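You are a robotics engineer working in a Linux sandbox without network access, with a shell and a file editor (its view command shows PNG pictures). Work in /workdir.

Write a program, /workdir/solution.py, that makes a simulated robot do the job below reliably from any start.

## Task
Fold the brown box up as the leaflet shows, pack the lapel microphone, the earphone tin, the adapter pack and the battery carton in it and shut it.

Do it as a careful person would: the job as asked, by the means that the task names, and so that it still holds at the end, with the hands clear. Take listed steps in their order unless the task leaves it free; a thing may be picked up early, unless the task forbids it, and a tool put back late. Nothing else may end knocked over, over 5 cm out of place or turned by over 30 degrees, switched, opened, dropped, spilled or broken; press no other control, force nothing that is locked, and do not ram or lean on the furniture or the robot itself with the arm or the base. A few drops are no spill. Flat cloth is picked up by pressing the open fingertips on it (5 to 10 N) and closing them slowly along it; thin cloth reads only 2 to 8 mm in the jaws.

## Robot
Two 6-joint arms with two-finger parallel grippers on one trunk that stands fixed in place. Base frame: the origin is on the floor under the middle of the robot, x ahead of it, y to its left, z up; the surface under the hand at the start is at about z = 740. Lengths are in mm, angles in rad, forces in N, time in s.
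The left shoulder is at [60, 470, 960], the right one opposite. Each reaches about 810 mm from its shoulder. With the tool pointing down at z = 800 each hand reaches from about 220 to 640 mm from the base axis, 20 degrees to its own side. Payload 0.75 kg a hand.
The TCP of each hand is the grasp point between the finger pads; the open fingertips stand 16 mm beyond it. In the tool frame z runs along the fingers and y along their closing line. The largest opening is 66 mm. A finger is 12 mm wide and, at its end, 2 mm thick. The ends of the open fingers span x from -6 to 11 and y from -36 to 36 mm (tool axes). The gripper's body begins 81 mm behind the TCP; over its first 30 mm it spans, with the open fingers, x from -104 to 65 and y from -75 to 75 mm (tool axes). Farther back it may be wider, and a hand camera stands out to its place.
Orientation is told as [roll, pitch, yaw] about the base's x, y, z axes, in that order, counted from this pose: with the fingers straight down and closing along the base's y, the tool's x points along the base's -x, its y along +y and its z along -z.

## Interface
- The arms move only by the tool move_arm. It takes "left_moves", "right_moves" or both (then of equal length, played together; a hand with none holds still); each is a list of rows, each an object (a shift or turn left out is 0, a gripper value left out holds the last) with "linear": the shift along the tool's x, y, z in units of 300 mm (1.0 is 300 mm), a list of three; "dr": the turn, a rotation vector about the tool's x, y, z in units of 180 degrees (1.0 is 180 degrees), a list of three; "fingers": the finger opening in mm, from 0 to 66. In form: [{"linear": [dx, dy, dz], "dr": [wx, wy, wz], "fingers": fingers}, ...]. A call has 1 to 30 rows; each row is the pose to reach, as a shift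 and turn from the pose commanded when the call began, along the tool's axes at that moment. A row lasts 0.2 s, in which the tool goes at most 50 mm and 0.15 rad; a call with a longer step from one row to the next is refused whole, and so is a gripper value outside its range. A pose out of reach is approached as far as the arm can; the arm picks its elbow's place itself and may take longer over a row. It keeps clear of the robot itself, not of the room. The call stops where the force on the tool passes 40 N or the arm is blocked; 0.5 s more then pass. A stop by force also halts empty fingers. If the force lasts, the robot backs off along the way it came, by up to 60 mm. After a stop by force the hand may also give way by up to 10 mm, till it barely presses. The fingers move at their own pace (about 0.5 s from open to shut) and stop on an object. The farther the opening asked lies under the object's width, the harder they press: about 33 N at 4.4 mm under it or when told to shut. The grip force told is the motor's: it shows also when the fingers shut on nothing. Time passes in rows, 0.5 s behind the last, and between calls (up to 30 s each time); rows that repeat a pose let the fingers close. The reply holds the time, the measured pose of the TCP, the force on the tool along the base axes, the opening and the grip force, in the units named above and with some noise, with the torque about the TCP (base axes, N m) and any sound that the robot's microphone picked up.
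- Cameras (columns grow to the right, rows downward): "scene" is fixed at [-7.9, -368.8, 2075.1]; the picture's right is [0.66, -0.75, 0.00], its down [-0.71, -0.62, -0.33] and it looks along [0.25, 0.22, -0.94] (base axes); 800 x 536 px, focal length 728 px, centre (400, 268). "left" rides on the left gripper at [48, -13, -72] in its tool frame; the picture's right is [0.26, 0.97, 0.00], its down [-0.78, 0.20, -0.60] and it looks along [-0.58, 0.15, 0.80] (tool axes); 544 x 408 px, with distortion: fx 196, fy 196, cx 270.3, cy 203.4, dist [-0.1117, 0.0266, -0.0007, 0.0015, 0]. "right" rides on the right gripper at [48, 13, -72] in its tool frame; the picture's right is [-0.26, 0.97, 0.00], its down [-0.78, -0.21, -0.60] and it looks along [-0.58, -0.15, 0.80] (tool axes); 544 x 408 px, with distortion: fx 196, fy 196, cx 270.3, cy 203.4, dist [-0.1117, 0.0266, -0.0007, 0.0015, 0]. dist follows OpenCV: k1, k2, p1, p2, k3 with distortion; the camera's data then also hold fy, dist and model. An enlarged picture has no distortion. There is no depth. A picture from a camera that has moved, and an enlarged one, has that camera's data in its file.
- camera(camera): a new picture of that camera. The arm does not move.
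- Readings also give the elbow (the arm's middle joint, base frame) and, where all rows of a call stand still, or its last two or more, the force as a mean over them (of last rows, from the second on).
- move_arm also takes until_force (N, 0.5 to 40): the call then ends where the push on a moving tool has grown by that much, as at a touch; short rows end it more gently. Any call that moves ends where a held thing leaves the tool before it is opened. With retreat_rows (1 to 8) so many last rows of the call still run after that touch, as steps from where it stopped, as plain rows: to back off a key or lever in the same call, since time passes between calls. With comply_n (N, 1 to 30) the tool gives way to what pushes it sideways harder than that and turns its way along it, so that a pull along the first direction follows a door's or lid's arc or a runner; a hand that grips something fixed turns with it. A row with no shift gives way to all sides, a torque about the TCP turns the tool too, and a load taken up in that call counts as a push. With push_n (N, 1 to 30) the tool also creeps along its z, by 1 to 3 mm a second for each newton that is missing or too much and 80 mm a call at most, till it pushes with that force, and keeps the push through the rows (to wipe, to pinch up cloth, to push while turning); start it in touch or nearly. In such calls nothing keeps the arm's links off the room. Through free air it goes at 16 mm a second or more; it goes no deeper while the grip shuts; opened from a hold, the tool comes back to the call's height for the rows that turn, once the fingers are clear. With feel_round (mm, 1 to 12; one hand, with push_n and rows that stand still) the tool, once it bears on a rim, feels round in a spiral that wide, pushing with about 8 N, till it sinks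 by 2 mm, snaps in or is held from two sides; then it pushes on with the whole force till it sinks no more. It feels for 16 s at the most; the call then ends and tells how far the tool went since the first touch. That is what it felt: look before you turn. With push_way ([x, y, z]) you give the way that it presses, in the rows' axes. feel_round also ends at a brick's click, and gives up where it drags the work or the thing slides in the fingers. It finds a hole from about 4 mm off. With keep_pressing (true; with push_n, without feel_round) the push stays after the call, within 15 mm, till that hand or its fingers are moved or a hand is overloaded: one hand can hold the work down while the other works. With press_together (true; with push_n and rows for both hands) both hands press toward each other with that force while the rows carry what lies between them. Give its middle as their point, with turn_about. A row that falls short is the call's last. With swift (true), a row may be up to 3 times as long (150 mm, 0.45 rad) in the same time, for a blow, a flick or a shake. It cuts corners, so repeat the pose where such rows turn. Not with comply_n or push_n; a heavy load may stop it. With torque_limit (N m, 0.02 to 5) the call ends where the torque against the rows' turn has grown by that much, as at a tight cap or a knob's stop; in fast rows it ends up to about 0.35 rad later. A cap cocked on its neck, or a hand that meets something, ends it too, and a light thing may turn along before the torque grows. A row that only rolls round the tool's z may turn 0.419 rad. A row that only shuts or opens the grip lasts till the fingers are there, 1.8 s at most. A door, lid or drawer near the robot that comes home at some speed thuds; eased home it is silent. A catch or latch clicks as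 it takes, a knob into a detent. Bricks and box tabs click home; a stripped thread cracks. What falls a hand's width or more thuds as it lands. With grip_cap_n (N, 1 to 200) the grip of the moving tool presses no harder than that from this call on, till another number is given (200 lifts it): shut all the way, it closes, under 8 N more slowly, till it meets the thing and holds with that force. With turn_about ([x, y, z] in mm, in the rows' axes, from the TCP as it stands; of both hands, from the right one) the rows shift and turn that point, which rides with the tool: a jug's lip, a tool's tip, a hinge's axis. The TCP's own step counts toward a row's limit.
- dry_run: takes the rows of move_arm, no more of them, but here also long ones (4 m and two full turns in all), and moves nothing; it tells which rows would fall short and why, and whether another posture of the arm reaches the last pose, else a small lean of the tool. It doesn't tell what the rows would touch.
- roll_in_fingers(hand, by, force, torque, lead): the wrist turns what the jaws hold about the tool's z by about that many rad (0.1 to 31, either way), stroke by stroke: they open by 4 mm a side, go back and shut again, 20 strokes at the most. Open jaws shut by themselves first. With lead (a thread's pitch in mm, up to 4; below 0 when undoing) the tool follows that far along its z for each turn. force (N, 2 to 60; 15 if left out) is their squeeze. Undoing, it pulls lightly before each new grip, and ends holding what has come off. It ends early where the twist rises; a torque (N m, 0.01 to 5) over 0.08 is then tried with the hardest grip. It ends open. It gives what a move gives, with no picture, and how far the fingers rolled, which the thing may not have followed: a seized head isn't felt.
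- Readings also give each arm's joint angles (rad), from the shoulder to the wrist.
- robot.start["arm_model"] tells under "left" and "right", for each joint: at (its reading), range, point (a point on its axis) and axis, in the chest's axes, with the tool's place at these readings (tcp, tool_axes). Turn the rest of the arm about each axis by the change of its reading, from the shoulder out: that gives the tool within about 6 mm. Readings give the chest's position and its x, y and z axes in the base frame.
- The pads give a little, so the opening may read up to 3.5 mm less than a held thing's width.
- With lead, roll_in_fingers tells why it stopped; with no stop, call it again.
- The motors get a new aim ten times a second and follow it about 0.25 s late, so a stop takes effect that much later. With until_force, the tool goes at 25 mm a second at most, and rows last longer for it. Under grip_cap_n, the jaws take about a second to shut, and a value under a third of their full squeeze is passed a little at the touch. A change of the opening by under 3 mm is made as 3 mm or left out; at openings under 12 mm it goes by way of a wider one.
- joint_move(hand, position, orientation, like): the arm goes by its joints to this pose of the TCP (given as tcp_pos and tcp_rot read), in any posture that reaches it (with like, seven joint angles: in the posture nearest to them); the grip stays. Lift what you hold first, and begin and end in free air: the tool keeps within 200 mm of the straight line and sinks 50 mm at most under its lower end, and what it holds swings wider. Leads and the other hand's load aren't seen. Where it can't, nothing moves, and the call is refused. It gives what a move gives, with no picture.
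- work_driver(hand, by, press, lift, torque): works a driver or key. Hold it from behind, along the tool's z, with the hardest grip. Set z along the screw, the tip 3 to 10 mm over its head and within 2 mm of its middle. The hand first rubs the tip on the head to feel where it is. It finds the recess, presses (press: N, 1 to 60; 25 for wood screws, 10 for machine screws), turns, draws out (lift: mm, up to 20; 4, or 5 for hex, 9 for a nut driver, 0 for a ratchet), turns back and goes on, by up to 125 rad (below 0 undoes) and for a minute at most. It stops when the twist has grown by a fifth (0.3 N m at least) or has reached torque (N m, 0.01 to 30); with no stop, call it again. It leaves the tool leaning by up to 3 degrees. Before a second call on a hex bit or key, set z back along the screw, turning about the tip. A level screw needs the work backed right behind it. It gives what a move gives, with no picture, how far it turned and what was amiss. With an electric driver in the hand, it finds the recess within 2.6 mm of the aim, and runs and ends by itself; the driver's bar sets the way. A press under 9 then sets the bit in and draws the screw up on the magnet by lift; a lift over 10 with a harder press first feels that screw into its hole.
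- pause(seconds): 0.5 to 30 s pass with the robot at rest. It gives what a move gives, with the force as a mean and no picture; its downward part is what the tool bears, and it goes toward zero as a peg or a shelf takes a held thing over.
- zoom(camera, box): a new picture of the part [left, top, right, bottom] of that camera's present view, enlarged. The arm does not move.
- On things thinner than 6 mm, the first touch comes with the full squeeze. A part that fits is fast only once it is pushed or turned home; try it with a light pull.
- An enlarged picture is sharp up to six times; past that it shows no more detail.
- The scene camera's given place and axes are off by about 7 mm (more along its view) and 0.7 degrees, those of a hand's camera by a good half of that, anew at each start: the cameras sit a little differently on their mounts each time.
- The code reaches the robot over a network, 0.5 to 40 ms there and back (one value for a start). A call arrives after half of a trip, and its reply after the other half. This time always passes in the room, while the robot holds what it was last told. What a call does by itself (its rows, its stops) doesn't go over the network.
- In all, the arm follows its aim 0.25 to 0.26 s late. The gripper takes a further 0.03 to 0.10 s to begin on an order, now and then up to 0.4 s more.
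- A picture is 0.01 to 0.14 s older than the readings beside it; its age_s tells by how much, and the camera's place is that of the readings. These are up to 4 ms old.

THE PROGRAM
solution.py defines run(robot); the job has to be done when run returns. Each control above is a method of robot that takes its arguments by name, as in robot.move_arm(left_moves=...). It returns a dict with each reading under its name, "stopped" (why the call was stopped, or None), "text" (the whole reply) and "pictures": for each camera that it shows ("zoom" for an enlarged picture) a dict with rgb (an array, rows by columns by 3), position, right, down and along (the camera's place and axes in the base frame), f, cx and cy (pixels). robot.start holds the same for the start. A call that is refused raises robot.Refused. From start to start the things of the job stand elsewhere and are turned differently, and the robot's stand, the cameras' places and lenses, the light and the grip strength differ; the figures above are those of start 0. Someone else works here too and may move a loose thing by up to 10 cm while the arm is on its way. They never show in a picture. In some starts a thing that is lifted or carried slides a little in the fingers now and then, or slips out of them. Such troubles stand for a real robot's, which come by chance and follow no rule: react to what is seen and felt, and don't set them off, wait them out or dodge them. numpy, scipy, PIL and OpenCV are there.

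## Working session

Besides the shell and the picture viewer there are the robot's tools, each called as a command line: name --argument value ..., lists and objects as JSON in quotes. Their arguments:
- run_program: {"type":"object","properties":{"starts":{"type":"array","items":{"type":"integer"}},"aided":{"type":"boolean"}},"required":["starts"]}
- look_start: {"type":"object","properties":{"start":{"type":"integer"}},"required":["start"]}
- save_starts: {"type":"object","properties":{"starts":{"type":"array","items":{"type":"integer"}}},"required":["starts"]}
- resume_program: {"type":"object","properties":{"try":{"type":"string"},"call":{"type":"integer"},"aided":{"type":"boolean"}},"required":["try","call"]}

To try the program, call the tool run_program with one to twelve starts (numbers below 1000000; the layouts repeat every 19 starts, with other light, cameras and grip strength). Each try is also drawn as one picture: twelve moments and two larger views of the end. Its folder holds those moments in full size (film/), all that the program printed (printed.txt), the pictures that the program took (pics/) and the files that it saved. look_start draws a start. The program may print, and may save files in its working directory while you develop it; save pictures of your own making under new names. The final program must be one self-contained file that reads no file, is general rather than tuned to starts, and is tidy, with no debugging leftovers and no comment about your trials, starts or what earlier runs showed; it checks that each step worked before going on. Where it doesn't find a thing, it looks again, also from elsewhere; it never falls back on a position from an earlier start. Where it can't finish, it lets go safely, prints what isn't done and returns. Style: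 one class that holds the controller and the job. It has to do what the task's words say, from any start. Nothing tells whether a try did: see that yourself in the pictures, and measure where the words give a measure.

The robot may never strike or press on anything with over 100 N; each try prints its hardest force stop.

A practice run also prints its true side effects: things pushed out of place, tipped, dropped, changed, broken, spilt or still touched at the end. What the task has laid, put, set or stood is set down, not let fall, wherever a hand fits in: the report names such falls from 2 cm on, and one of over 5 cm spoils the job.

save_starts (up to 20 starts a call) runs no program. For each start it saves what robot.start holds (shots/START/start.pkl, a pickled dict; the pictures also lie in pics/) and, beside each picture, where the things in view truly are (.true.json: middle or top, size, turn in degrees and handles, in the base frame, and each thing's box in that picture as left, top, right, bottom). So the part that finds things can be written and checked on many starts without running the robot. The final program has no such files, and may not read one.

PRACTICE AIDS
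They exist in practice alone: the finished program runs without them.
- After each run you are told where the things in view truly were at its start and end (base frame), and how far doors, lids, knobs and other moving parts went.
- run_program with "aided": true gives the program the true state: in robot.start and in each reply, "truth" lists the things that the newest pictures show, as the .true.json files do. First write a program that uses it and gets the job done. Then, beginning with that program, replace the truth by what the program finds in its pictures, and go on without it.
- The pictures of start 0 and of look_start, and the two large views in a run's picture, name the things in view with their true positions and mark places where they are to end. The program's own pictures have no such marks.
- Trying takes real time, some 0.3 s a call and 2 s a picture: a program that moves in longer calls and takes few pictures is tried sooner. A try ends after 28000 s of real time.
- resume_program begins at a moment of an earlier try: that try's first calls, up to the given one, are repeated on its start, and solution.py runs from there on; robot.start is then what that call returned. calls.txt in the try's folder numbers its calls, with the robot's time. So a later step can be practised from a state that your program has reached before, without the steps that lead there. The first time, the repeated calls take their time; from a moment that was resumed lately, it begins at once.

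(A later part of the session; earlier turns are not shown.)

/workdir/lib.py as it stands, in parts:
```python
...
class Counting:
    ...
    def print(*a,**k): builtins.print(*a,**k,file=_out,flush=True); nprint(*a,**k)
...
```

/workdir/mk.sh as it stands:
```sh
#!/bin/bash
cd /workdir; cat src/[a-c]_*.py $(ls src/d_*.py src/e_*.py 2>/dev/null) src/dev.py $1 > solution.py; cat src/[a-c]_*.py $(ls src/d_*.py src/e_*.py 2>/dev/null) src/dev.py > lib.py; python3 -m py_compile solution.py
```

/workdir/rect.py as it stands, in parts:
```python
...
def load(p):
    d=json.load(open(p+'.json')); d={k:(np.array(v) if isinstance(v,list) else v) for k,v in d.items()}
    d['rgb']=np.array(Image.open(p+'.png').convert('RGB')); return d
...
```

```bash
cd /workdir; cat src/d_fold.py; cat src/dev.py; cat e12.py
```

```text
    # -------- holding the blank

    def crease(self, panel, along=0.0):
        """A crease's frame in the room, as the panel it hangs on stands now."""
        return self.box @ folded(self.angle)[PANELS[panel][0]] @ crease_of(panel) @ shift([0, along, 0])

    def easiest(self, hand, plan, choices):
        """The first choice for which the arm goes comfortably through all the plan's poses."""
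        margins = []
        for choice in choices:
            margins.append(min(ease(hand, T) for T in plan(choice)))
            if margins[-1] >= 0:
                break
        print("  easiest", hand, choices[int(np.argmax(margins))], np.round(max(margins), 1))
        return choices[int(np.argmax(margins))]

    def on_card(self, x, y, lean, heading, roll=0, z=CARD):
        """Pose with the lowest corner of the shut fingertips at a place of the box frame."""
        R = aim(lean, heading, heading + roll)
        return self.box @ pose(R, [x, y, z]) @ shift([HALF_TIP, 2, 0] * np.clip(10 * R[2], -1, 1))

    def press(self, force, **tips):
        """Sets shut fingertips down on the card and presses it on the table."""
        self.swing(fingers={h: 0 for h in tips}, **{h: shift([0, 0, 110]) @ T for h, T in tips.items()})
        self.glide(**{h: shift([0, 0, 10]) @ T for h, T in tips.items()})
        self.glide(speed=25, **tips)
        self.lean_on(**{h: [0, 0, -force] for h in tips})

    def hold(self, hand, *place):
        """One hand holds the box down while the other works."""
        self.press(12, **{hand: self.on_card(*place)})
        self.holder = hand

    def let_go(self, *hands, rise=110):
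        self.holder = None
        self.lean_on(**{h: [0, 0, 0] for h in hands})
        self.glide(**{h: shift([0, 0, rise]) @ self.target(h) for h in hands})

    def park(self, *hands):
        self.swing(**{h: PARKED[h] for h in hands or HANDS})

    def slide_blank(self, goal):
        """Slides the flat blank to a pose with a hand on each end."""
        tips = {"left": self.on_card(-20, 200, 15, -35), "right": self.on_card(-20, -70, 28, 50)}
        self.press(8, **tips)
        motion = goal @ inv(self.box)
        drag = {h: 2.5 * unit((motion @ T - T)[:3, 3] + 1e-6) + [0, 0, -8] for h, T in tips.items()}
        self.lean_on(**drag)
        self.glide(speed=40, **{h: motion @ T for h, T in tips.items()})
        self.let_go(*HANDS)
        self.box = goal

    # -------- folding

    def jaws(self, frame, side, tilt, skew):
        """Tool axes with the jaws across a crease: `side` (1 or -1) says which finger is the outer
        one, `tilt` leans the fingers toward the free edge and `skew` along the crease (degrees)."""
        upright = np.column_stack([[0, side, 0], [side, 0, 0], [0, 0, -1]])
        return frame[:3, :3] @ ry(-np.radians(tilt)) @ rx(np.radians(skew)) @ upright

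    def finger_at(self, frame, side, tilt, skew, out, up, offset):
        """Pose with the lower corner of a fingertip, `offset` mm outward of the jaws' middle, at a
        place across a crease."""
        R = self.jaws(frame, side, tilt, skew)
        return pose(R, carry(frame, [out, 0, up])) @ shift([np.sign(R[2, 0]) * HALF_TIP * min(abs(skew) / 3, 1), -side * offset, 0])

    def astride(self, frame, side, skew, inner, outer):
        """Pose and opening with the inner and the outer fingertip at places (out, up) across a crease."""
        out, up = np.subtract(outer, inner)
        opening = np.hypot(out, up)
        return self.finger_at(frame, side, np.degrees(np.arctan2(up, out)), skew, *inner, -opening / 2), opening

    def prise(self, hand, frame, width, upto=36, back=12.5):
        """Raises a flat panel: one fingertip presses behind the crease, the other grips the panel's
        edge, and the hand rolls over the first."""
        def rolled(angle, style):
            side, first, last = style
            a = np.radians(angle)
            edge = (width * np.cos(a), width * np.sin(a) - CARD / 2 + 0.3) if angle else (66 - back, -CARD / 2 + 0.3)
            return self.astride(frame, side, first + (last - first) * angle / upto, (-back, CARD / 2), edge)[0]

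        skews = range(-40, 41, 10)
        styles = sorted(((side, a, b) for side in (1, -1) for a in skews for b in skews),
                        key=lambda k: 2 * abs(k[1]) + abs(k[1] - k[2]) + 8 * self.turned_in(hand, rolled(0, (k[0], 0, 0))))
        style = self.easiest(hand, lambda k: [shift([0, 0, 70]) @ rolled(0, k)] + [rolled(a, k) for a in np.linspace(0, upto, 6)], styles)
        start = rolled(0, style)
        self.swing(fingers={hand: 66}, **{hand: shift([0, 0, 70]) @ start})
        for _ in range(3):
            self.glide(fingers={hand: 66}, **{hand: [shift([0, 0, 50]) @ start, shift([0, 0, 9]) @ start]})
            self.glide(speed=15, **{hand: shift([0, 0, 3]) @ start})
            self.settle(hand)
            self.glide(speed=15, **{hand: start})
            self.lean_on(**{hand: [0, 0, -17]})
            self.grip(hand, 0, grip_cap_n=12)
            self.note(hand, "shut", frame)
            self.glide(speed=40, **{hand: [rolled(a, style) for a in np.linspace(1, upto, 8)]})
            self.note(hand, upto, frame)
            self.wait(7)
            opening = self.reply[hand + "_gripper_width"]
            self.send({hand: [self.wanted[hand]] * 2}, {hand: min(opening + 7, 66)}, {hand: [[0, 0, -5], [0, 0, 0]]}, grip_cap_n=200)
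            self.note(hand, "open", frame)
            self.glide(**{hand: shift([0, 0, 80]) @ self.target(hand)})
            if opening > width / 2:
                return

    def turned_in(self, hand, tip):
        """How much a hand's small camera faces away from its own shoulder, from -1 to 1."""
        return tip[:3, 0] @ unit(tip[:3, 3] - SHOULDER[hand])

    def standing(self, panel, angles):
        """A panel's frame in the room (as its crease's, but turned with it) if some folds were at these angles."""
        return self.box @ folded({**self.angle, **angles})[panel] @ crease_of(panel)

    def behind(self, panel, angles, R, finger, out, along):
        """Where the tip of a finger (1 or -1) is when it lies `out` and `along` from a panel's
        crease and the finger touches the panel's outside; R holds the tool's axes."""
        frame = self.standing(panel, angles)
        points = (FINGER * [1, finger, 1]) @ R.T @ frame[:3, :3] + [out, along, 0]
        corners = carry(inv(crease_of(panel)), [(x, y, 0) for x, y in PANELS[panel][3]])
        over = (points[:, 0] <= corners[:, 0].max()) & (points[:, 1] >= corners[:, 1].min()) & (points[:, 1] <= corners[:, 1].max())
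        return carry(frame, [out, along, -CARD / 2 - points[over, 2].max(initial=0)])

    def wait(self, seconds):
        self.reply = self.robot.pause(seconds=seconds)

    def under(self, crease, panel, angles, R, finger, overlap):
        """Where the tip of a finger (1 or -1) is when it touches a raised panel from outside,
        `overlap` mm from the free edge; R holds the tool's axes."""
        root, _, edge = face = carry(inv(crease) @ self.standing(panel, angles), [[f * width_of(panel), 0, -CARD / 2] for f in (0, 0.5, 1)])
        points = (FINGER * [1, finger, 1]) @ R.T @ crease[:3, :3]
        low = max(edge[2] - overlap * (1 if edge[0] > root[0] else unit(edge - root)[2]), 1.0)
        up = low - points[:, 2].min()
        points = points[up + points[:, 2] < max(edge[2], low) + 1.5]
        return carry(crease, [(np.interp(up + points[:, 2], face[:, 2], face[:, 0]) - points[:, 0]).max(), 0, up])

    def hook(self, hand, crease, panel, stages, styles, seconds, force=11):
        """Gets the outer fingertip under a raised panel's edge, takes the panel through stages of
        fold angles, holds it at the last and lets it come back."""
        gap = carry(inv(crease) @ self.standing(panel, stages[0]), [width_of(panel), 0, -CARD / 2])[2]

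        def hooked(stage, style):
            side, first, skew = style
            R = self.jaws(crease, side, np.interp(sum(stage.values()), [30, 90], [first, -15]), skew)
            overlap = np.interp(sum(stage.values()), [30, 65], [min(gap - 1, 16), 16])
            return pose(R, self.under(crease, panel, stage, R, side, overlap)) @ shift([0, -33 * side, 0])

        def path(style):
            poses = [hooked(stage, style) for stage in stages]
            beside = shift(9 * crease[:3, 0]) @ poses[0]
            bite = [shift(-d * crease[:3, 0]) @ T for d, T in zip((2, 2.5, 2), poses)]
            return [shift([0, 0, 80]) @ beside, beside] + bite + poses[3:]

        above, beside, *poses = path(self.easiest(hand, path, styles))
        self.swing(fingers={hand: 66}, **{hand: above})
        self.glide(**{hand: shift([0, 0, 5]) @ beside})
        self.glide(speed=15, **{hand: beside})
        self.settle(hand, tries=2)
        self.note(hand, "beside", crease)
        self.frame = crease
        self.follow(hand, poses)
        self.insist(hand, force, 2.0, 5)
        self.wait(seconds)
        self.note(hand, "held", crease)
        back = [T for T, stage in zip(poses, stages) if sum(stage.values()) > 0.45 * sum(stages[-1].values())][::-1]
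        self.glide(speed=60, push={hand: [0, 0, 0]}, **{hand: back + [shift(8 * crease[:3, 0]) @ back[-1]]})
        self.note(hand, "back", crease)
        self.glide(**{hand: shift([0, 0, 80]) @ self.target(hand)})

    def fold_side(self, end, upto=152):
        """Takes a prised side well over, so that it comes back to just short of upright."""
        panel, s = end + " side", ENDS[end]
        start = self.angle[panel]
        stages = [{panel: a} for a in (start, start + 10, *np.arange(upto, start + 18, -16)[::-1])]
        self.hook("left", self.crease(panel, 66 * s), panel, stages,
                  [(s, tilt, -s * skew) for tilt in (-24, -18, -12, -6, 0) for skew in (10, 20, 30, 40)], 8, 22)
        self.angle[panel] = 90.0

    def crease_wall_top(self, along=10):
        """Bends the crease under the wall top while the front wall is held flat."""
        crease, top, inner = self.crease("wall top", along), self.angle["wall top"], self.angle["inner wall"]
        stages = [{"wall top": a, "inner wall": b} for a, b in
                  [(top, inner), (top + 5, inner + 5), (top + 14, inner + 8), (30, 15), (45, 15), (60, 15), (75, 15)]]
        self.hook("right", crease, "inner wall", stages,
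                  [(side, -30, skew) for side, skew in self.either_way("right", crease, (0, 10, -10, 20, -20))], 5)

    def fold_ear(self, end, which, upto=146):
        """Sweeps an ear in with the outer fingertip, then takes it on with the inner one and
        squeezes it toward its side."""
        panel, side, hand = f"{end} {which} ear", end + " side", "right" if which == "front" else "left"
        wall, start, outer = self.standing(side, {}), self.angle[panel], ENDS[end] * -MIRROR[hand]
        along = -7 * np.sign(self.crease(panel)[2, 1])
        outward, away = self.crease(side)[:3, 0], self.crease(panel)[:3, 0]

        def sweeping(angle, style):
            R = self.jaws(self.crease(side), outer, *style)
            return pose(R, self.behind(panel, {panel: angle}, R, outer, 40, along)) @ shift([0, -33 * outer, 0])

        def squeezing(angle, style):
            """The hand's pose and opening."""
            R = self.jaws(self.crease(side), outer, *style)
            inner = self.behind(panel, {panel: angle}, R, -outer, 40, along)
            to_wall = (inner - self.behind(side, {}, R, outer, 22, 0)) @ wall[:3, 2] / -(outer * R[:, 1] @ wall[:3, 2])
            opening = np.clip(to_wall + np.interp(angle, [100, 125], [14, 0]), 0, 66)
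            return pose(R, inner) @ shift([0, outer * opening / 2, 0]), opening

        styles = [(tilt, -outer * skew) for tilt in (0, 6, 12, 18, 24, 30) for skew in (28, 34, 40)]
        first = self.easiest(hand, lambda k: [shift([0, 0, 70] + 16 * outward) @ sweeping(start, k), sweeping(45, k), sweeping(100, k)], styles)
        second = self.easiest(hand, lambda k: [squeezing(a, k)[0] for a in (35, 90, upto)], styles)
        beside = shift(16 * outward) @ sweeping(start, first)
        self.swing(fingers={hand: 66}, **{hand: shift([0, 0, 70]) @ beside})
        self.glide(**{hand: beside})
        self.settle(hand)
        self.note(hand, "behind")
        self.glide(speed=40, **{hand: [sweeping(a, first) for a in np.linspace(start, 50, 5)]})
        self.note(hand, "50")
        self.glide(speed=40, **{hand: [sweeping(a, first) for a in np.linspace(60, 100, 5)]})
        self.note(hand, "swept")
        again, opening = squeezing(35, second)
        self.glide(**{hand: [shift(35 * away) @ sweeping(60, first)]})
        self.glide(fingers={hand: opening}, **{hand: [shift(25 * away) @ again, again]})
        self.note(hand, "again")
        poses, openings = zip(*[squeezing(a, second) for a in np.linspace(40, upto, 12)])
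        self.glide(speed=40, fingers={hand: openings}, **{hand: list(poses)})
        self.note(hand, f"squeezed {openings[-1]:.1f}")
        self.wait(10)
        self.note(hand, "held")
        poses, openings = zip(*[squeezing(a, second) for a in np.linspace(upto - 12, 65, 6)])
        self.glide(speed=60, fingers={hand: openings}, **{hand: list(poses)})
        self.note(hand, "back")
        self.glide(**{hand: shift([0, 0, 70]) @ self.target(hand)})
        self.angle[panel] = 86.0

    def either_way(self, hand, frame, skews):
        """Ways to set the jaws across a crease, first those with the small camera toward the shoulder."""
        sides = sorted((1, -1), key=lambda side: self.turned_in(hand, pose(self.jaws(frame, side, 0, 0), frame[:3, 3])))
        return [(side, skew) for skew in skews for side in sides]

    def roll_front_wall(self):
        """One fingertip takes the front wall up by its curled end and rolls that over the ears; the
        other backs the front wall, and the two squeeze the tabs home."""
        hand, crease = "right", self.crease("front wall", -50)

        def outside(panel, angles, out):
            return carry(inv(crease) @ self.standing(panel, angles), [out, 0, -CARD / 2])[::2]

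        def rolling(front, top, inner, style):
            """The hand's pose and opening."""
            side, skew = style
            angles, curl = {"front wall": front, "wall top": top, "inner wall": inner}, top + inner
            if curl >= 90:
                return self.astride(crease, side, skew, outside("inner wall", angles, np.interp(curl, [90, 180], [35, 31])),
                                    outside("front wall", angles, np.interp(curl, [90, 180], [30, 18])))
            R = self.jaws(crease, side, -38, skew)
            tip = self.under(crease, "inner wall", angles, R, -side, 13)
            opening = np.clip(1.5 * (tip[2] - TABLE - 25), 0, 50)
            return pose(R, tip) @ shift([0, side * opening / 2, 0]), opening

        rest = np.array([self.angle[p] for p in ("front wall", "wall top", "inner wall")])
        stages = [rest] + [np.maximum(rest, stage) for stage in self.ROLL if sum(stage) > rest.sum() + 8]
        style = self.easiest(hand, lambda k: [rolling(*stage, k)[0] for stage in stages], self.either_way(hand, crease, (10, 5, 0, 15, -10, 20, -20)))
        poses, openings = zip(*[rolling(*stage, style) for stage in stages])
        beside = shift(12 * crease[:3, 0]) @ poses[0]
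        self.swing(fingers={hand: openings[0]}, **{hand: shift(20 * crease[:3, 0] + [0, 0, 60]) @ beside})
        self.glide(**{hand: beside})
        self.note(hand, "before", crease)
        self.frame = crease
        self.follow(hand, poses, openings)
        self.note(hand, "rolled", crease)
        low, openings = zip(*[self.astride(crease, style[0], 18, (-w, 4), (1.4, 4)) for w in (27, 20, 14, 8)])
        self.glide(speed=30, fingers={hand: 28}, push={hand: [0, 0, 0]}, **{hand: shift([0, 0, 18]) @ low[0]})
        self.note(hand, "loose", crease)
        self.follow(hand, [low[0]])
        self.follow(hand, low[1:], openings[1:])
        self.grip(hand, 0)
        self.note(hand, "shut", crease)
        self.seat_tabs()

    def seat_tabs(self):
        """While the right hand clamps the rolled wall, the left sets a fingertip against its foot;
        then the right presses on its top."""
        self.let_go("left", rise=20)
        middle = (inv(self.box) @ self.tip("right"))[1, 3]
        R = aim(32, -60, 30)
        corners = np.array([[x * HALF_TIP, y * 16, 0] for x in (-1, 1) for y in (-1, 1)]) @ R.T
        foot = self.box @ pose(R, [66, middle + 5, CARD] - corners.min(0) * [0, 1, 1])
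        self.glide(fingers={"left": 28}, left=[shift([0, 50, 15]) @ foot, shift([0, 5, 6]) @ foot])
        self.settle("left")
        self.glide(speed=15, left=foot)
        self.lean_on(left=[0, 0, -10])
        self.holder = "left"
        self.note("left", "foot")
        self.grip("right", 40)
        self.note("right", "open")
        self.glide(right=[shift([0, -8, 0]) @ self.target("right"), shift([0, -8, 55]) @ self.target("right"), shift([0, -50, 70]) @ self.target("right")])
        self.note("right", "off")
        ridge = self.on_card(-35, middle + 11, 52, 90, z=51)
        self.swing(fingers={"right": 0}, right=shift([0, -15, 30]) @ ridge)
        self.glide(right=shift([0, 0, 12]) @ ridge)
        self.settle("right")
        self.holder = None
        self.glide(speed=15, right=ridge)
        self.note("right", "on")
        for force in (8, 14, 20, 25):
            self.lean_on(right=[0, 0, -force])
            self.note("right", f"press {force} {self.reply['right_wrist_force']}")
        for opening in (32, 36):
            self.grip("left", opening)
            self.note("left", f"push {self.reply['left_wrist_force']}")
        self.note("right", "end")
        self.lean_on(left=[0, 0, 0], right=[0, 0, 0])
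        self.glide(left=[shift([0, 30, 5]) @ foot, shift([0, 60, 90]) @ foot], right=[shift([0, 0, 30]) @ ridge, shift([0, -30, 60]) @ ridge])
        self.note("right", "off")

    ROLL = [(10, 40, 12), (20, 55, 14), (35, 60, 12), (50, 62, 12), (62, 68, 12), (72, 76, 14),
            (77, 86, 18), (80, 90, 30), (82, 90, 45), (85, 90, 60), (88, 90, 75), (90, 90, 90)]

import pickle, os
from PIL import Image
np.set_printoptions(precision=2, suppress=True, linewidth=220)
LOG=[]; OWNER=[]; KNOWN={}; SHOWN={}
class Counting:
    def __init__(s, robot, n=0): s._r=robot; s.n=n; s.start=robot.start; s.Refused=robot.Refused
    def __getattr__(s, name):
        f=getattr(s._r,name)
        def call(**kw):
            s.n+=1; r=f(**kw); s.last=r; KNOWN.update(true_angles(r))
            if name=='move_arm' and OWNER: LOG.append((s.n,{h:OWNER[0].command[h].copy() for h in HANDS},{k:v for k,v in r.items() if k not in('text','pictures')}))
            return r
        return call
def save(b, tag, quiet=False):
    d={k:v for k,v in b.__dict__.items() if k!='robot'}; d['reply']={k:v for k,v in b.reply.items() if k!='pictures'}
    d['KNOWN']=dict(KNOWN); d.pop('note',None)
    pickle.dump((b.robot.n,d),open(f'state_{b.robot.n}.pkl','wb')); quiet or print('== saved',tag,'call',b.robot.n,'t',b.reply['t'])
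def begin(robot, state=None):
    if state is None: OWNER.append(BoxPacker(Counting(robot))); return OWNER[0]
    n,d=pickle.load(open('/workdir/runs/'+state,'rb')); b=BoxPacker.__new__(BoxPacker); b.holder=b.frame=None; b.trim={h:np.zeros(3) for h in HANDS}; b.push={h:np.zeros(3) for h in HANDS}; b.angle={p:0.0 for p in PANELS if p!='floor'}; KNOWN.update(d.pop('KNOWN',{})); b.__dict__.update(d); b.robot=Counting(robot,n); OWNER.append(b); return b
def angles(r):
    return {short(t['name']):t['now'] for t in r.get('truth',[]) if 'now' in t and abs(t['now'])>0.5}
def boxtruth(r):
    return [(t['centre'],t['yaw'],t['tilt']) for t in r.get('truth',[]) if t['name']=='brown box']
def show(b,h,tag=''):
    T=inv(b.box)@b.tip(h); W=inv(b.box)@b.target(h)
    print(tag,h[0],'tip',T[:3,3].round(1),'err',(T[:3,3]-W[:3,3]).round(1),'F',b.reply[h+'_wrist_force'],angles(b.robot.last),boxtruth(b.robot.last))
def snap(b,tag,p=(0,0,20),w=420):
    pic=b.look_down(carry(b.box,p),w); Image.fromarray(pic['rgb']).save(f's_{b.robot.n:03d}_{tag}.png'); print('  snap',b.robot.n,tag,angles(b.robot.last),boxtruth(b.robot.last))
def hsnap(b,h,tag):
    pic,q=b.look(h); Image.fromarray(pic['rgb']).save(f's_{b.robot.n:03d}_{tag}.png'); print('  hsnap',b.robot.n,tag,angles(b.robot.last))

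PIV={'left side':(-96.5,0),'left back ear':(-121.9,88.3),'back wall':(0,91.6),'left front ear':(-121.9,-88.3),'front wall':(0,-91.6),'left lid wing':(-92,227.3),'right lid wing':(92,227.3),'wall top':(0,-140.5),'lid':(0,140.5),'inner wall':(0,-147.4),'right side':(96.5,0),'right front ear':(121.9,-88.3),'right back ear':(121.9,88.3),'lid flap':(0,314)}
def true_box(r):
    T={t['name']:t for t in r['truth']}; A=[(0,0)]; Q=[T['brown box']['centre'][:2]]
    for k,v in PIV.items():
        t=T.get('brown box '+k)
        if t and abs(t['pivot'][2]-741.5)<1.6 and abs(np.hypot(*np.subtract(t['pivot'][:2],Q[0]))-np.hypot(*v))<2: A.append(v); Q.append(t['pivot'][:2])
    A=np.array(A,float); Q=np.array(Q,float); a=A-A.mean(0); q=Q-Q.mean(0)
    th=np.arctan2((a[:,0]*q[:,1]-a[:,1]*q[:,0]).sum(),(a*q).sum()) if len(A)>2 else np.radians(T['brown box']['yaw'])
    return pose(rz(th),np.r_[Q.mean(0)-rz(th)[:2,:2]@A.mean(0),TABLE])

def short(n): return n[10:].replace('left','near').replace('right','far').replace('lid wing','wing').replace('lid flap','flap')
def live(b): return bool(getattr(b.robot,'last',{}).get('truth')) and any(t['name']=='brown box' for t in b.robot.last['truth'])
def true_angles(r): return {short(t['name']):t['now'] for t in r.get('truth',[]) if 'now' in t and t['name'].startswith('brown box')}
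def note(b,h,tag,frame=None):
    if not getattr(b.robot,'last',{}).get('truth'): return
    B=b.C@true_box(b.robot.last) if live(b) else b.box
    F=B if frame is None else B@inv(b.box)@frame; w=b.reply[h+'_gripper_width']; T=inv(F)@b.tip(h); e=(inv(F)@b.tip(h)-inv(F)@b.target(h))[:3,3]
    D=inv(b.box)@B; a={k:v for k,v in KNOWN.items() if abs(v-SHOWN.get(k,b.angle[k]))>0.9}; SHOWN.update(a); tilt=[t['tilt'] for t in b.robot.last['truth'] if t['name']=='brown box']
    tips=sorted([carry(T,[0,s*w/2,0]).round().astype(int).tolist() for s in ((1,-1) if w>4 else (0,))])
    nprint(f"  [{b.robot.n}] {h[0]} {tag}",*tips,'e',e.round().astype(int),'w%.0f g%.0f'%(w,b.reply[h+'_grip_force']),a,'box',D[:2,3].round().astype(int),round(np.degrees(yaw_of(D)),1),*([f'tilt {tilt[0]}'] if tilt and tilt[0] else []),*[l for l in b.reply['text'].split('\n') if 'sound' in l.lower() or 'click' in l.lower()])
BoxPacker.note=note; BoxPacker.frame=None
import builtins, sys
if os.getcwd()!='/workdir':
    _out=open('out.txt','w')
    _notes=open('notes.txt','w')
    def nprint(*a,**k): builtins.print(*a,**k,file=_notes,flush=True)
    def print(*a,**k): builtins.print(*a,**k,file=_out,flush=True); nprint(*a,**k)
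else: nprint=print
def true_see(b,tag='',centre=(0,60,20),width=760):
    if isinstance(b.robot._r,tuple(globals().get('MOCKS',()))): return
    r=b.robot.camera(camera='scene'); A=KNOWN; B=true_box(r)
    pic=b.look_down(carry(b.box,centre),width)
    if not hasattr(b,'C'): b.C=b.box@inv(B)
    before=(b.box.copy(),dict(b.angle))
    b.box=b.C@B; b.angle.update(A)
    pickle.dump(dict(pic=pic,camera=b.scene_camera,box=b.box,angle=dict(b.angle),seen=list(A),before=before,tips={h:b.tip(h) for h in HANDS}),open(f'v_{b.robot.n:03d}_{tag}.pkl','wb')); Image.fromarray(pic['rgb']).save(f's_{b.robot.n:03d}_{tag}.png')
    print('SEE',b.robot.n,tag,b.box[:2,3].round(),round(np.degrees(yaw_of(b.box)),1),{k:v for k,v in b.angle.items() if abs(v)>0.6})
    save(b,tag,quiet=True)
BoxPacker.see=true_see

def sync(b):
    """truth instead of a look, without moving the hands"""
    if live(b): b.box=b.C@true_box(b.robot.last); b.angle.update(KNOWN); print('SYNC',b.robot.n,b.box[:2,3].round(),round(np.degrees(yaw_of(b.box)),1),{k:v for k,v in b.angle.items() if abs(v)>0.9})
def run(robot):
    b=begin(robot,'031_start14/state_275.pkl')
    b.hold('left',-10,48,35,-82)
    b.roll_front_wall()
    b.park(); b.see('wall')
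```

```bash
cd /workdir; ./mk.sh e12.py; cat last.sh notes.sh sheet.py; ls runs; cat mock.py; cat srch.py
```

```text
#!/bin/bash
cd /workdir; d=$(ls -d runs/* | tail -1); echo $d; grep -v easiest $d/out.txt | cut -c1-${1:-230}
#!/bin/bash
# notes.sh from to [run] : notes of calls in a range
cd /workdir; d=${3:+runs/$3*}; d=${d:-$(ls -d runs/* | tail -1)}
awk -v a=$1 -v b=$2 '{ if (match($0,/^  \[[0-9]+\]/)) n=substr($0,4,RLENGTH-4)+0; else if ($1=="SEE") n=$2+0; if (n>=a && n<=b) print }' $d/notes.txt | sed 's/  */ /g; s/, /,/g; s/\[ /[/g; s/{} //; s/'"'"'//g' | cut -c1-220
import sys
from PIL import Image, ImageDraw
# sheet.py out cols width files...
out,cols,w=sys.argv[1],int(sys.argv[2]),int(sys.argv[3]); fs=sys.argv[4:]
ims=[Image.open(f).convert('RGB') for f in fs]; ims=[i.resize((w,int(i.height*w/i.width)),Image.LANCZOS) for i in ims]
h=max(i.height for i in ims); W=Image.new('RGB',(cols*w,h*((len(ims)+cols-1)//cols)))
for j,(i,f) in enumerate(zip(ims,fs)):
    ImageDraw.Draw(i).text((3,3),f.split('/')[-1][:-4],fill=(255,255,0)); W.paste(i,((j%cols)*w,(j//cols)*h))
W.save(out)
002_start3
003_start3
004_start1
004_start3
005_start14
006_start14
007_start14
008_start14
009_start14
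010_start14
011_start14
012_start14
013_start14
014_start14
015_start14
016_start14
017_start14
018_start14
019_start1
019_start14
019_start7
020_start14
021_start14
022_start14
023_start14
024_start14
025_start14
026_start14
027_start14
028_start14
029_start14
030_start14
031_start14
032_start14
033_start14
"""offline kinematic stand-in: checks reach, wrist margin and clearances of a script"""
from lib import *
import lib
from scipy.spatial import ConvexHull
import itertools
def boxv(x,y,z): return np.array(list(itertools.product(x,y,z)),float)
def hand_parts(w,hand):
    P={}
    for s in (1,-1):
        v=np.vstack([boxv((-3,8.4),(0,2),(16,)),boxv((-19,24),(5.5,25.5),(-37,)),boxv((-24,29),(7,28),(-53,)),boxv((-17,22),(7,28),(-75,))])
        P['f%+d'%s]=(v+[0,w/2,0])*[1,s,1]
    P['rail']=boxv((-22,22),(-76,76),(-99,-74)); P['body']=boxv((-28,28),(-30,30),(-200,-99))
    P['d405']=np.vstack([boxv((-104,),(-25,25),(-128,-103)),boxv((-62,),(-25,25),(-146,-118)),boxv((-25,),(-12,12),(-125,-88))])
    c=13*MIRROR[hand]; P['cam']=np.vstack([boxv((38,65),(c-12,c+12),(-93,-68)),boxv((20,),(c-4,c+4),(-95,-88))])
    return P
def dense(v,step=7):
    H=ConvexHull(v); out=[v]
    for s in H.simplices:
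        a,b,c=v[s]; n=int(max(np.linalg.norm(b-a),np.linalg.norm(c-a),np.linalg.norm(c-b))/step)+1
        out.append([a+(b-a)*i/n+(c-a)*j/n for i in range(n+1) for j in range(n+1-i)])
    p=np.vstack(out); return p[np.unique((p/(step*0.6)).round(),axis=0,return_index=True)[1]]
_c={}
def cached(w,hand):
    k=(round(w),hand)
    if k not in _c: _c[k]={n:(v,np.unique(ConvexHull(v).equations.round(5),axis=0),np.vstack([v,dense(v)])) for n,v in hand_parts(k[0],hand).items()}
    return _c[k]
def hand_gap(Tl,wl,Tr,wr):
    best=(1e9,); D=inv(Tl)@Tr
    for n,(v,E,_) in cached(wl,'left').items():
        for m,(_,_,p) in cached(wr,'right').items():
            best=min(best,((carry(D,p)@E[:,:3].T+E[:,3]).max(1).min(),n,m))
    return best
def panel_solids(A):
    F=folded({p:A.get(p,0) for p in PANELS}); return {n:carry(F[n],[(x,y,z) for x,y in PANELS[n][3] for z in (0,2.8)]) for n in PANELS}
_d={}
def flat_dense(n):
    if n not in _d: _d[n]=dense(np.array([(x,y,z) for x,y in PANELS[n][3] for z in (0,2.8)],float),5)
    return _d[n]
def panel_gaps(A,T,w,hand,lim=6,skip=()):
    """T: TCP pose in the box frame"""
    out={}
    for n,F in folded({p:A.get(p,0) for p in PANELS}).items():
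        p=carry(inv(T)@F,flat_dense(n)); p=p[(abs(p-[0,0,-90])<[125,95,125]).all(1)]
        if not len(p): continue
        for m,(_,E,_) in cached(w,hand).items():
            if m in skip: continue
            d=(p@E[:,:3].T+E[:,3]).max(1).min()
            if d<lim: out[n+'/'+m]=round(float(d),1)
    return out
def render(A,hands,view=(200,35),size=(420,330),scale=0.85,centre=(0,20,60),title=''):
    az,el=np.radians(view); d=-np.array([np.cos(el)*np.cos(az),np.cos(el)*np.sin(az),np.sin(el)]); r=unit(np.cross(d,[0,0,1])); dn=np.cross(d,r)
    W,H=size; im=np.full((H,W,3),235,np.uint8); zb=np.full((H,W),1e9)
    S=[(v,(200,150,90)) for v in panel_solids(A).values()]
    for h,(T,w) in hands.items(): S+=[(carry(T,v),(90,110,190) if h=='left' else (190,80,80)) for v in hand_parts(w,h).values()]
    for v,col in S:
        Hh=ConvexHull(v); q=(v-centre)@np.c_[r,dn,d]; q[:,:2]=q[:,:2]*scale+[W/2,H/2]
        for s,e in zip(Hh.simplices,Hh.equations):
            if e[:3]@d>-1e-3: continue
            m=np.zeros((H,W),np.uint8); cv2.fillConvexPoly(m,np.round(q[s,:2]*16).astype(np.int32),1,shift=4); ii,jj=np.nonzero(m)
            co=np.linalg.lstsq(np.c_[q[s,:2],np.ones(3)],q[s,2],rcond=None)[0]; z=np.clip(co[0]*jj+co[1]*ii+co[2],q[s,2].min(),q[s,2].max()); k=z<zb[ii,jj]
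            zb[ii[k],jj[k]]=z[k]; im[ii[k],jj[k]]=np.array(col)*(0.55+0.45*abs(e[:3]@unit([0.3,0.5,0.8])))
    cv2.putText(im,title,(4,14),0,0.45,(0,0,0)); return im
class Mock:
    Refused=Exception
    def __init__(s,b):
        s.b=b; s.cmd={h:b.command[h].copy() for h in HANDS}; s.w={h:b.reply[h+'_gripper_width'] for h in HANDS}; s.start=b.reply; s.trace=[]; s.k=0
    def move_arm(s,left_moves=None,right_moves=None,**kw):
        M={h:m for h,m in (('left',left_moves),('right',right_moves)) if m}; c0=dict(s.cmd); s.k+=1
        for i in range(len(next(iter(M.values())))):
            for h,m in M.items():
                s.cmd[h]=c0[h]@pose(rotmat(np.array(m[i]['dr'])*np.pi),np.array(m[i]['linear'])*300); s.w[h]=m[i].get('fingers',s.w[h])
            s.trace.append((s.k,dict(s.cmd),dict(s.w),dict(s.b.angle),s.b.box.copy()))
        r={'stopped':None,'text':'','t':0}
        for h in HANDS:
            q=inverse(h,s.cmd[h]); r[h+'_joint angles']=np.insert(q,2,0); r[h+'_gripper_width']=s.w[h]; r[h+'_wrist_force']=[0,0,0]; r[h+'_tcp_pos']=s.cmd[h][:3,3]; r[h+'_tcp_rot']=Rotation.from_matrix(s.cmd[h][:3,:3]@DOWN).as_euler('xyz')
        return r
    def pause(s,seconds): return s.b.reply
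    def report(s):
        W={}
        def low(k,v,info):
            if k not in W or v<W[k][0]: W[k]=(round(float(v),1),info)
        for k,cmd,w,A,B in s.trace:
            T={}
            for h in HANDS:
                q=inverse(h,cmd[h]); T[h]=forward(h,q+s.b.zero[h]); low(h+' q5',np.degrees(q[4]),k); low(h+' lim',np.degrees(min((q-JOINT_LOW).min(),(JOINT_HIGH-q).min())),k); low(h+' elbow',np.degrees(q[2])-11.3,k)
                for n,(v,_,_) in cached(w[h],h).items():
                    p=carry(T[h],v)
                    if n[0]!='f': low(h+' table',p[:,2].min()-TABLE,(k,n))
                    low(h+' stand',np.maximum(p[:,0]-180,p[:,2]-835).min(),(k,n))
            for h in HANDS:
                if np.linalg.norm(T[h][:3,3]-B[:3,3])<420:
                    for key,g in panel_gaps(A,inv(B)@T[h],w[h],h,lim=8,skip=('f+1','f-1')).items(): low(h[0]+' '+key,g,k)
            if apart(T['left'],T['right'])[0]<350: g=hand_gap(T['left'],w['left'],T['right'],w['right']); low('hands',g[0],(k,)+g[1:])
        print('MOCK',{k:v for k,v in W.items() if v[0]<20})
if __name__=='__main__':
    import sys
    ns={}; src=open(sys.argv[1]).read(); ns.update(vars(lib)); keep={}
    def mbegin(robot,state=None):
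        n,d=pickle.load(open('/workdir/runs/'+state,'rb')); b=BoxPacker.__new__(BoxPacker); b.holder=None; b.trim={h:np.zeros(3) for h in HANDS}; b.push={h:np.zeros(3) for h in HANDS}; b.angle={p:0.0 for p in PANELS if p!='floor'}; b.__dict__.update(d)
        for h in HANDS: b.command[h]=forward(h,b.wanted[h])
        lib.lag=lambda *a:0; lib.JOINT_STIFFNESS[:]=1e12; BoxPacker.firmer=lambda *a:np.zeros(3); keep['m']=Mock(b); b.robot=Counting(keep['m'],n); print('RESUME',state.split('/')[0],n); return b
    lib.MOCKS=(Mock,)
    nop=lambda *a,**k:None
    ns.update(begin=mbegin,sync=nop,snap=nop,hsnap=nop,save=nop,show=nop); exec(src,ns)
    try: ns['run'](None)
    finally: keep['m'].report()
"""search holder places for an op: srch(state, op, hand, candidates)"""
from mock import *
import io, contextlib
def mk(state,box=None,angle=None):
    n,d=pickle.load(open('/workdir/runs/'+state,'rb')); b=BoxPacker.__new__(BoxPacker); b.holder=None; d.pop('KNOWN',0); b.__dict__.update(d)
    if box is not None: b.box=box
    if angle is not None: b.angle={p:float(angle.get(p,0)) for p in PANELS if p!='floor'}
    for h in HANDS: b.command[h]=forward(h,b.wanted[h])
    lib.lag=lambda *a:0; lib.JOINT_STIFFNESS[:]=1e12; BoxPacker.firmer=lambda *a:np.zeros(3); m=Mock(b); b.robot=Counting(m,n); lib.MOCKS=(Mock,); return b,m
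def trace(b,m,op,worker,every=2):
    k=len(m.trace)
    with contextlib.redirect_stdout(io.StringIO()) as f: op(b)
    out=[]
    for _,cmd,w,A,B in m.trace[k::every]:
        T=forward(worker,inverse(worker,cmd[worker])+b.zero[worker])
        if T[2,3]<TABLE+140 and not (out and apart(out[-1][0],T)[0]<6): out.append((T,w[worker]))
    return out,f.getvalue()
def score(b,holder,place,tr,angles):
    T=b.on_card(*place); e=min(ease(holder,T),ease(holder,shift([0,0,110])@T)); T=T@inv(TIP)
    if e<-3: return -99,e,0
    g=min((hand_gap(T,0,W,w) if holder=='left' else hand_gap(W,w,T,0))[0] for W,w in tr)
    p=min([min(list(panel_gaps(A,inv(b.box)@shift([0,0,9])@T,0,holder,lim=30).items()) and [v for k,v in panel_gaps(A,inv(b.box)@T,0,holder,lim=30).items() if not(k.split('/')[0] in('floor','front wall') and k[-2:] in('+1','-1'))] or [30]) for A in angles])
    return round(g),round(e),round(p)
```

resume_program --try "031_start14" --call 275 --aided true

```text
start 14: the program ran to its end; ended at 601 s after 57 calls; force stops 0; side effects: none; picture: runs/034_start14/film.png
truly, at the start (base frame, mm): brown box middle [427.0, 28.0, 741.0], turned -6.0 degrees; lapel microphone middle [560.0, -266.0, 754.0], turned -80.0 degrees; brown box inside top [427.0, 30.0, 743.0], turned -6.0 degrees; earphone tin middle [480.0, -276.0, 754.0], turned -83.0 degrees; adapter pack middle [405.0, -284.0, 754.0], turned -86.0 degrees; battery carton middle [339.0, -292.0, 753.0], turned -79.0 degrees; goods tray middle [453.0, -279.0, 745.0], turned -83.0 degrees; brown box left side middle [307.0, 42.0, 741.0], turned to 0.0 degrees (shut 90.0, open 0.0); brown box left front ear middle [294.0, -75.0, 741.0], turned to -0.0 degrees (shut 90.0, open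 0.0); brown box front wall middle [414.0, -87.0, 741.0], turned to -0.0 degrees (shut 90.0, open 0.0); brown box inner wall middle [408.0, -142.0, 741.0], turned to 0.0 degrees (shut 90.0, open 0.0); brown box wall top middle [411.0, -115.0, 741.0], turned to -0.0 degrees (shut 90.0, open 0.0); brown box left back ear middle [320.0, 157.0, 741.0], turned to 0.0 degrees (shut 90.0, open 0.0); brown box back wall middle [440.0, 144.0, 741.0], turned to -0.0 degrees (shut 90.0, open 0.0); brown box right side middle [548.0, 14.0, 741.0], turned to 0.0 degrees (shut 90.0, open 0.0); brown box right front ear middle [534.0, -102.0, 741.0], turned to -0.0 degrees (shut 90.0, open 0.0)
truly, at the end (base frame, mm): brown box middle [415.0, 96.0, 741.0], turned 14.0 degrees; lapel microphone middle [560.0, -266.0, 754.0], turned -80.0 degrees; brown box inside top [415.0, 98.0, 743.0], turned 14.0 degrees; earphone tin middle [480.0, -276.0, 754.0], turned -83.0 degrees; adapter pack middle [405.0, -284.0, 754.0], turned -86.0 degrees; battery carton middle [339.0, -292.0, 753.0], turned -79.0 degrees; brown box lid flap middle [335.0, 420.0, 742.0], turned to 0.2 degrees (shut 90.0, open 0.0); brown box lid middle [361.0, 317.0, 741.0], turned to 0.0 degrees (shut 90.0, open 0.0); brown box left lid wing middle [252.0, 293.0, 742.0], turned to 0.8 degrees (shut 90.0, open 0.0); brown box right lid wing middle [468.0, 346.0, 742.0], turned to 0.3 degrees (shut 90.0, open 0.0); goods tray middle [453.0, -279.0, 745.0], turned -83.0 degrees; brown box back wall middle [387.0, 209.0, 741.0], turned to -0.0 degrees (shut 90.0, open 0.0); brown box left back ear middle [326.0, 166.0, 767.0], turned to 86.7 degrees (shut 90.0, open 0.0); brown box right back ear middle [461.0,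 199.0, 766.0], turned to 87.1 degrees (shut 90.0, open 0.0)
truly, parts that move: brown box left side turns from 90 (shut) to 0 (open) degrees: 0 at the start, 0 to 88.3 on the way, 87.7 at the end; brown box left front ear turns from 90 (shut) to 0 (open) degrees: -0 at the start, -0 to 90.9 on the way, 86.7 at the end; brown box front wall turns from 90 (shut) to 0 (open) degrees: -0 at the start, -0 to 90.6 on the way, 52.2 at the end; brown box inner wall turns from 90 (shut) to 0 (open) degrees: 0 at the start, 0 to 127.1 on the way, 73.1 at the end; brown box wall top turns from 90 (shut) to 0 (open) degrees: -0 at the start, -0 to 70 on the way, 39.5 at the end; brown box left back ear turns from 90 (shut) to 0 (open) degrees: 0 at the start, 0 to 86.9 on the way, 86.7 at the end; brown box back wall turns from 90 (shut) to 0 (open) degrees: -0 at the start, -0.4 to 0.3 on the way, -0 at the end; brown box right side turns from 90 (shut) to 0 (open) degrees: 0 at the start, 0 to 89.6 on the way, 88.9 at the end
```

```bash
cd /workdir; ./notes.sh 275 400; ls runs/034_start14 runs/034_start14/film; python3 -c "
import json,glob
f=sorted(glob.glob('shots/14/pics/*scene*.true.json'))[0]
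d=json.load(open(f))
for t in (d if isinstance(d,list) else d.get('things',d)):
    if 'inner' in t['name'] or 'top' in t['name'] or 'front' in t['name'] or t['name']=='brown box' or 'inside' in t['name']: print(t)
"
```

```text
 [281] r before [104,3,18] e [1 3 1] w0 g18 box [0 0] -0.0
 [282] r f0 [-2. -1. 0.] [91,2,16] e [0 2 0] w0 g19 box [0 0] -0.1
 [283] r f1 [-3. -3. 2.] [69,4,44] [96,3,23] e [7 4 -2] w34 g0 {front wall: 11.2,wall top: 17.0,inner wall: 42.2} box [1 -1] -0.1
 [284] r f2 [-5. -2. 4.] [49,3,57] [88,3,27] e [6 3 1] w49 g0 {front wall: 21.9,wall top: 22.2,inner wall: 51.3} box [1 -1] -0.1
 [285] r f3 [-5. 2. 2.] [24,2,67] [63,2,36] e [0 2 3] w49 g0 {front wall: 39.7,wall top: 24.0,inner wall: 58.8} box [1 -1] -0.2
 [286] r f4 [-5. 2. 0.] [-2,1,68] [17,1,22] e [-4 -4 0] w50 g1 {far side: 88.5,front wall: 59.4,far front ear: 87.0,inner wall: 63.6} box [1 -1] -0.5
 [287] r f5 [-4. 1. -0.] [-19,1,65] [9,2,27] e [-6 -4 1] w47 g1 {front wall: 74.0,far front ear: 88.3,inner wall: 67.5} box [1 -1] -0.6
 [288] r f6 [-3. -1. 0.] [-30,1,57] [4,1,30] e [-5 -3 3] w43 g1 {front wall: 83.0,near front ear: 88.6,inner wall: 73.4} box [2 -1] -0.4
STOP stopped in row 3 (right hand): the held thing left the tool; the commanded pose is now the measured one []
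 [289] r f7 [0. 0. 0.] [-34,1,44] [2,1,26] e [0 0 0] w41 g1 {front wall: 89.5,near front ear: 89.7,far front ear: 89.6,inner wall: 90.0} box [2 -1] -0.4
 [290] r f8 [0. 0. 0.] [-35,3,45] [0,3,31] e [-4 -2 5] w38 g2 {wall top: 20.9} box [2 -1] -0.4
STOP stopped in row 2 (right hand): the held thing left the tool; the commanded pose is now the measured one []
 [291] r f9 [0. 0. 0.] [-31,5,40] [0,5,30] e [0 0 0] w33 g2 {front wall: 90.5,near front ear: 90.9,inner wall: 100.3} box [2 -1] -0.3
STOP stopped in row 2 (right hand): the held thing left the tool; the commanded pose is now the measured one []
 [292] r f10 [0. 0. 0.] [-24,6,36] [1,6,31] e [0 0 0] w26 g2 {front wall: 89.6,near front ear: 89.7,inner wall: 114.7} box [4 0] 0.0
STOP stopped in row 4 (right hand): the held thing left the tool; the commanded pose is now the measured one []
 [293] r f11 [0. 0. 0.] [-18,6,32] [0,6,32] e [0 0 0] w18 g4 {near side: 86.5,front wall: 90.5,wall top: 27.4,inner wall: 124.6} box [3 1] 0.0
 [294] r f12 [0. 0. 0.] [-14,6,33] [0,6,32] e [-5 4 14] w14 g19 {wall top: 32.8,inner wall: 126.4} box [3 1] 0.2
 [294] r rolled [-14,6,33] [0,6,32] e [-5 4 14] w14 g19 box [3 1] 0.2
 [295] r loose [-26,4,31] [2,4,31] e [0 2 7] w29 g1 {front wall: 88.4,wall top: 22.6,inner wall: 117.8} box [3 1] 0.2
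 [296] r f0 [1. 2. -4.] [-27,3,12] [0,3,12] e [-1 1 6] w27 g3 {front wall: 90.4,wall top: 27.4,inner wall: 127.1} box [3 1] 0.2
STOP stopped in row 1 (right hand): the held thing left the tool; the commanded pose is now the measured one []
 [297] r f0 [0. 0. 0.] [-21,3,11] [1,3,11] e [0 0 0] w22 g1 {near side: 87.5,wall top: 38.1,inner wall: 124.0} box [3 1] 0.2
STOP stopped in row 1 (right hand): the held thing left the tool; the commanded pose is now the measured one []
 [298] r f1 [0. 0. 0.] [-16,1,8] [0,1,7] e [0 0 0] w16 g2 {wall top: 47.2,inner wall: 122.5} box [3 2] 0.3
 [299] r f2 [0. 0. 0.] [-11,1,7] [0,1,7] e [-3 -1 2] w11 g10 {wall top: 53.2,inner wall: 123.4} box [3 2] 0.2
 [300] r shut [-9,1,7] [-1,1,7] e [-3 -2 2] w8 g19 {wall top: 58.0,inner wall: 121.4} box [3 1] 0.2
 [310] l foot [57,-56,4] [69,-76,18] e [1 0 0] w27 g0 {wall top: 59.5,inner wall: 120.0} box [4 -3] -0.1 tilt 1
 [311] r open [-49,-107,11] [-48,-66,11] e [0 -1 4] w40 g0 {wall top: 57.4,inner wall: 118.5} box [4 -3] 0.2
 [312] r off [-62,-155,79] [-62,-114,79] e [-1 0 2] w40 g0 box [4 -3] 0.0
 [320] r on [-38,-70,58] e [1 1 2] w0 g19 box [4 -3] 0.0
 [321] r press 8 [-4.2,-4.7,11.1] [-38,-70,54] e [1 1 -2] w0 g19 box [4 -3] -0.0
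 [322] r press 14 [0.1,0.6,16.8] [-38,-70,53] e [1 1 -2] w0 g19 {wall top: 61.6,inner wall: 114.1} box [4 -3] -0.0
 [323] r press 20 [-0.5,2.2,22.1] [-38,-70,53] e [1 1 -2] w0 g18 {wall top: 64.7,inner wall: 110.9} box [4 -3] 0.0
 [324] r press 25 [1.1,1.6,27.9] [-38,-69,52] e [1 1 -3] w0 g18 {wall top: 70.0,inner wall: 106.2} box [4 -3] 0.0
 [325] l push [0.8,-1.0,2.0] [58,-56,3] [70,-76,19] e [2 -1 0] w28 g0 box [4 -3] 0.0
 [326] l push [-1.6,2.2,4.0] [57,-54,3] [72,-77,20] e [3 -1 1] w32 g0 box [4 -3] -0.2
 [326] r end [-38,-69,52] e [1 1 -3] w0 g19 box [4 -3] -0.2
 [328] r off [-45,-96,114] e [0 0 -1] w0 g18 {front wall: 52.2,wall top: 39.5,near front ear: 86.7,far front ear: 86.5,inner wall: 73.1} box [4 -7] -1.1
SEE 332 wall [413. 95.] 13.5 {front wall: 52.2,wall top: 39.5,inner wall: 73.1,near side: 87.7,near front ear: 86.7,near back ear: 86.7,near wing: 0.8,far side: 88.9,far front ear: 86.5,far back ear: 87.1}
runs/034_start14:
calls.txt
film
film.png
notes.txt
out.txt
pics
printed.txt
s_332_wall.png
solution.py
state_332.pkl
v_332_wall.pkl

runs/034_start14/film:
00_514s.png
01_514s.png
02_541s.png
03_541s.png
04_571s.png
05_571s.png
06_601s.png
07_601s.png
08_601s.png
09_601s.png
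10_601s.png
11_601s.png
{'name': 'brown box', 'centre': [427.0, 28.0, 741.0], 'size': [193.0, 183.0, 3.0], 'yaw': -6.0, 'tilt': 0, 'foot_top_z': [740.0, 743.0], 'box': [323, 188, 427, 306]}
{'name': 'brown box inside', 'top': [427.0, 30.0, 743.0], 'size': [166.0, 146.0], 'yaw': -6.0}
{'name': 'brown box left front ear', 'centre': [294.0, -75.0, 741.0], 'handles': [[301.0, -99.0, 741.0]], 'moves': 'turns', 'axis': [-0.99, 0.11, 0.0], 'pivot': [296.0, -46.0, 741.0], 'now': -0.0, 'shut_open': [90.0, 0.0], 'box': [400, 307, 436, 335]}
{'name': 'brown box front wall', 'centre': [414.0, -87.0, 741.0], 'moves': 'turns', 'axis': [-0.99, 0.11, 0.0], 'pivot': [417.0, -63.0, 741.0], 'now': -0.0, 'shut_open': [90.0, 0.0], 'box': [407, 207, 453, 312]}
{'name': 'brown box inner wall', 'centre': [408.0, -142.0, 741.0], 'handles': [[406.0, -158.0, 741.0]], 'moves': 'turns', 'axis': [-0.99, 0.11, 0.0], 'pivot': [411.0, -118.0, 741.0], 'now': 0.0, 'shut_open': [90.0, 0.0], 'box': [436, 215, 479, 314]}
{'name': 'brown box wall top', 'centre': [411.0, -115.0, 741.0], 'moves': 'turns', 'axis': [-0.99, 0.11, 0.0], 'pivot': [411.0, -112.0, 741.0], 'now': -0.0, 'shut_open': [90.0, 0.0], 'box': [433, 214, 456, 311]}
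{'name': 'brown box right front ear', 'centre': [534.0, -102.0, 741.0], 'handles': [[527.0, -124.0, 741.0]], 'moves': 'turns', 'axis': [-0.99, 0.11, 0.0], 'pivot': [538.0, -73.0, 741.0], 'now': -0.0, 'shut_open': [90.0, 0.0], 'box': [426, 183, 460, 212]}
```

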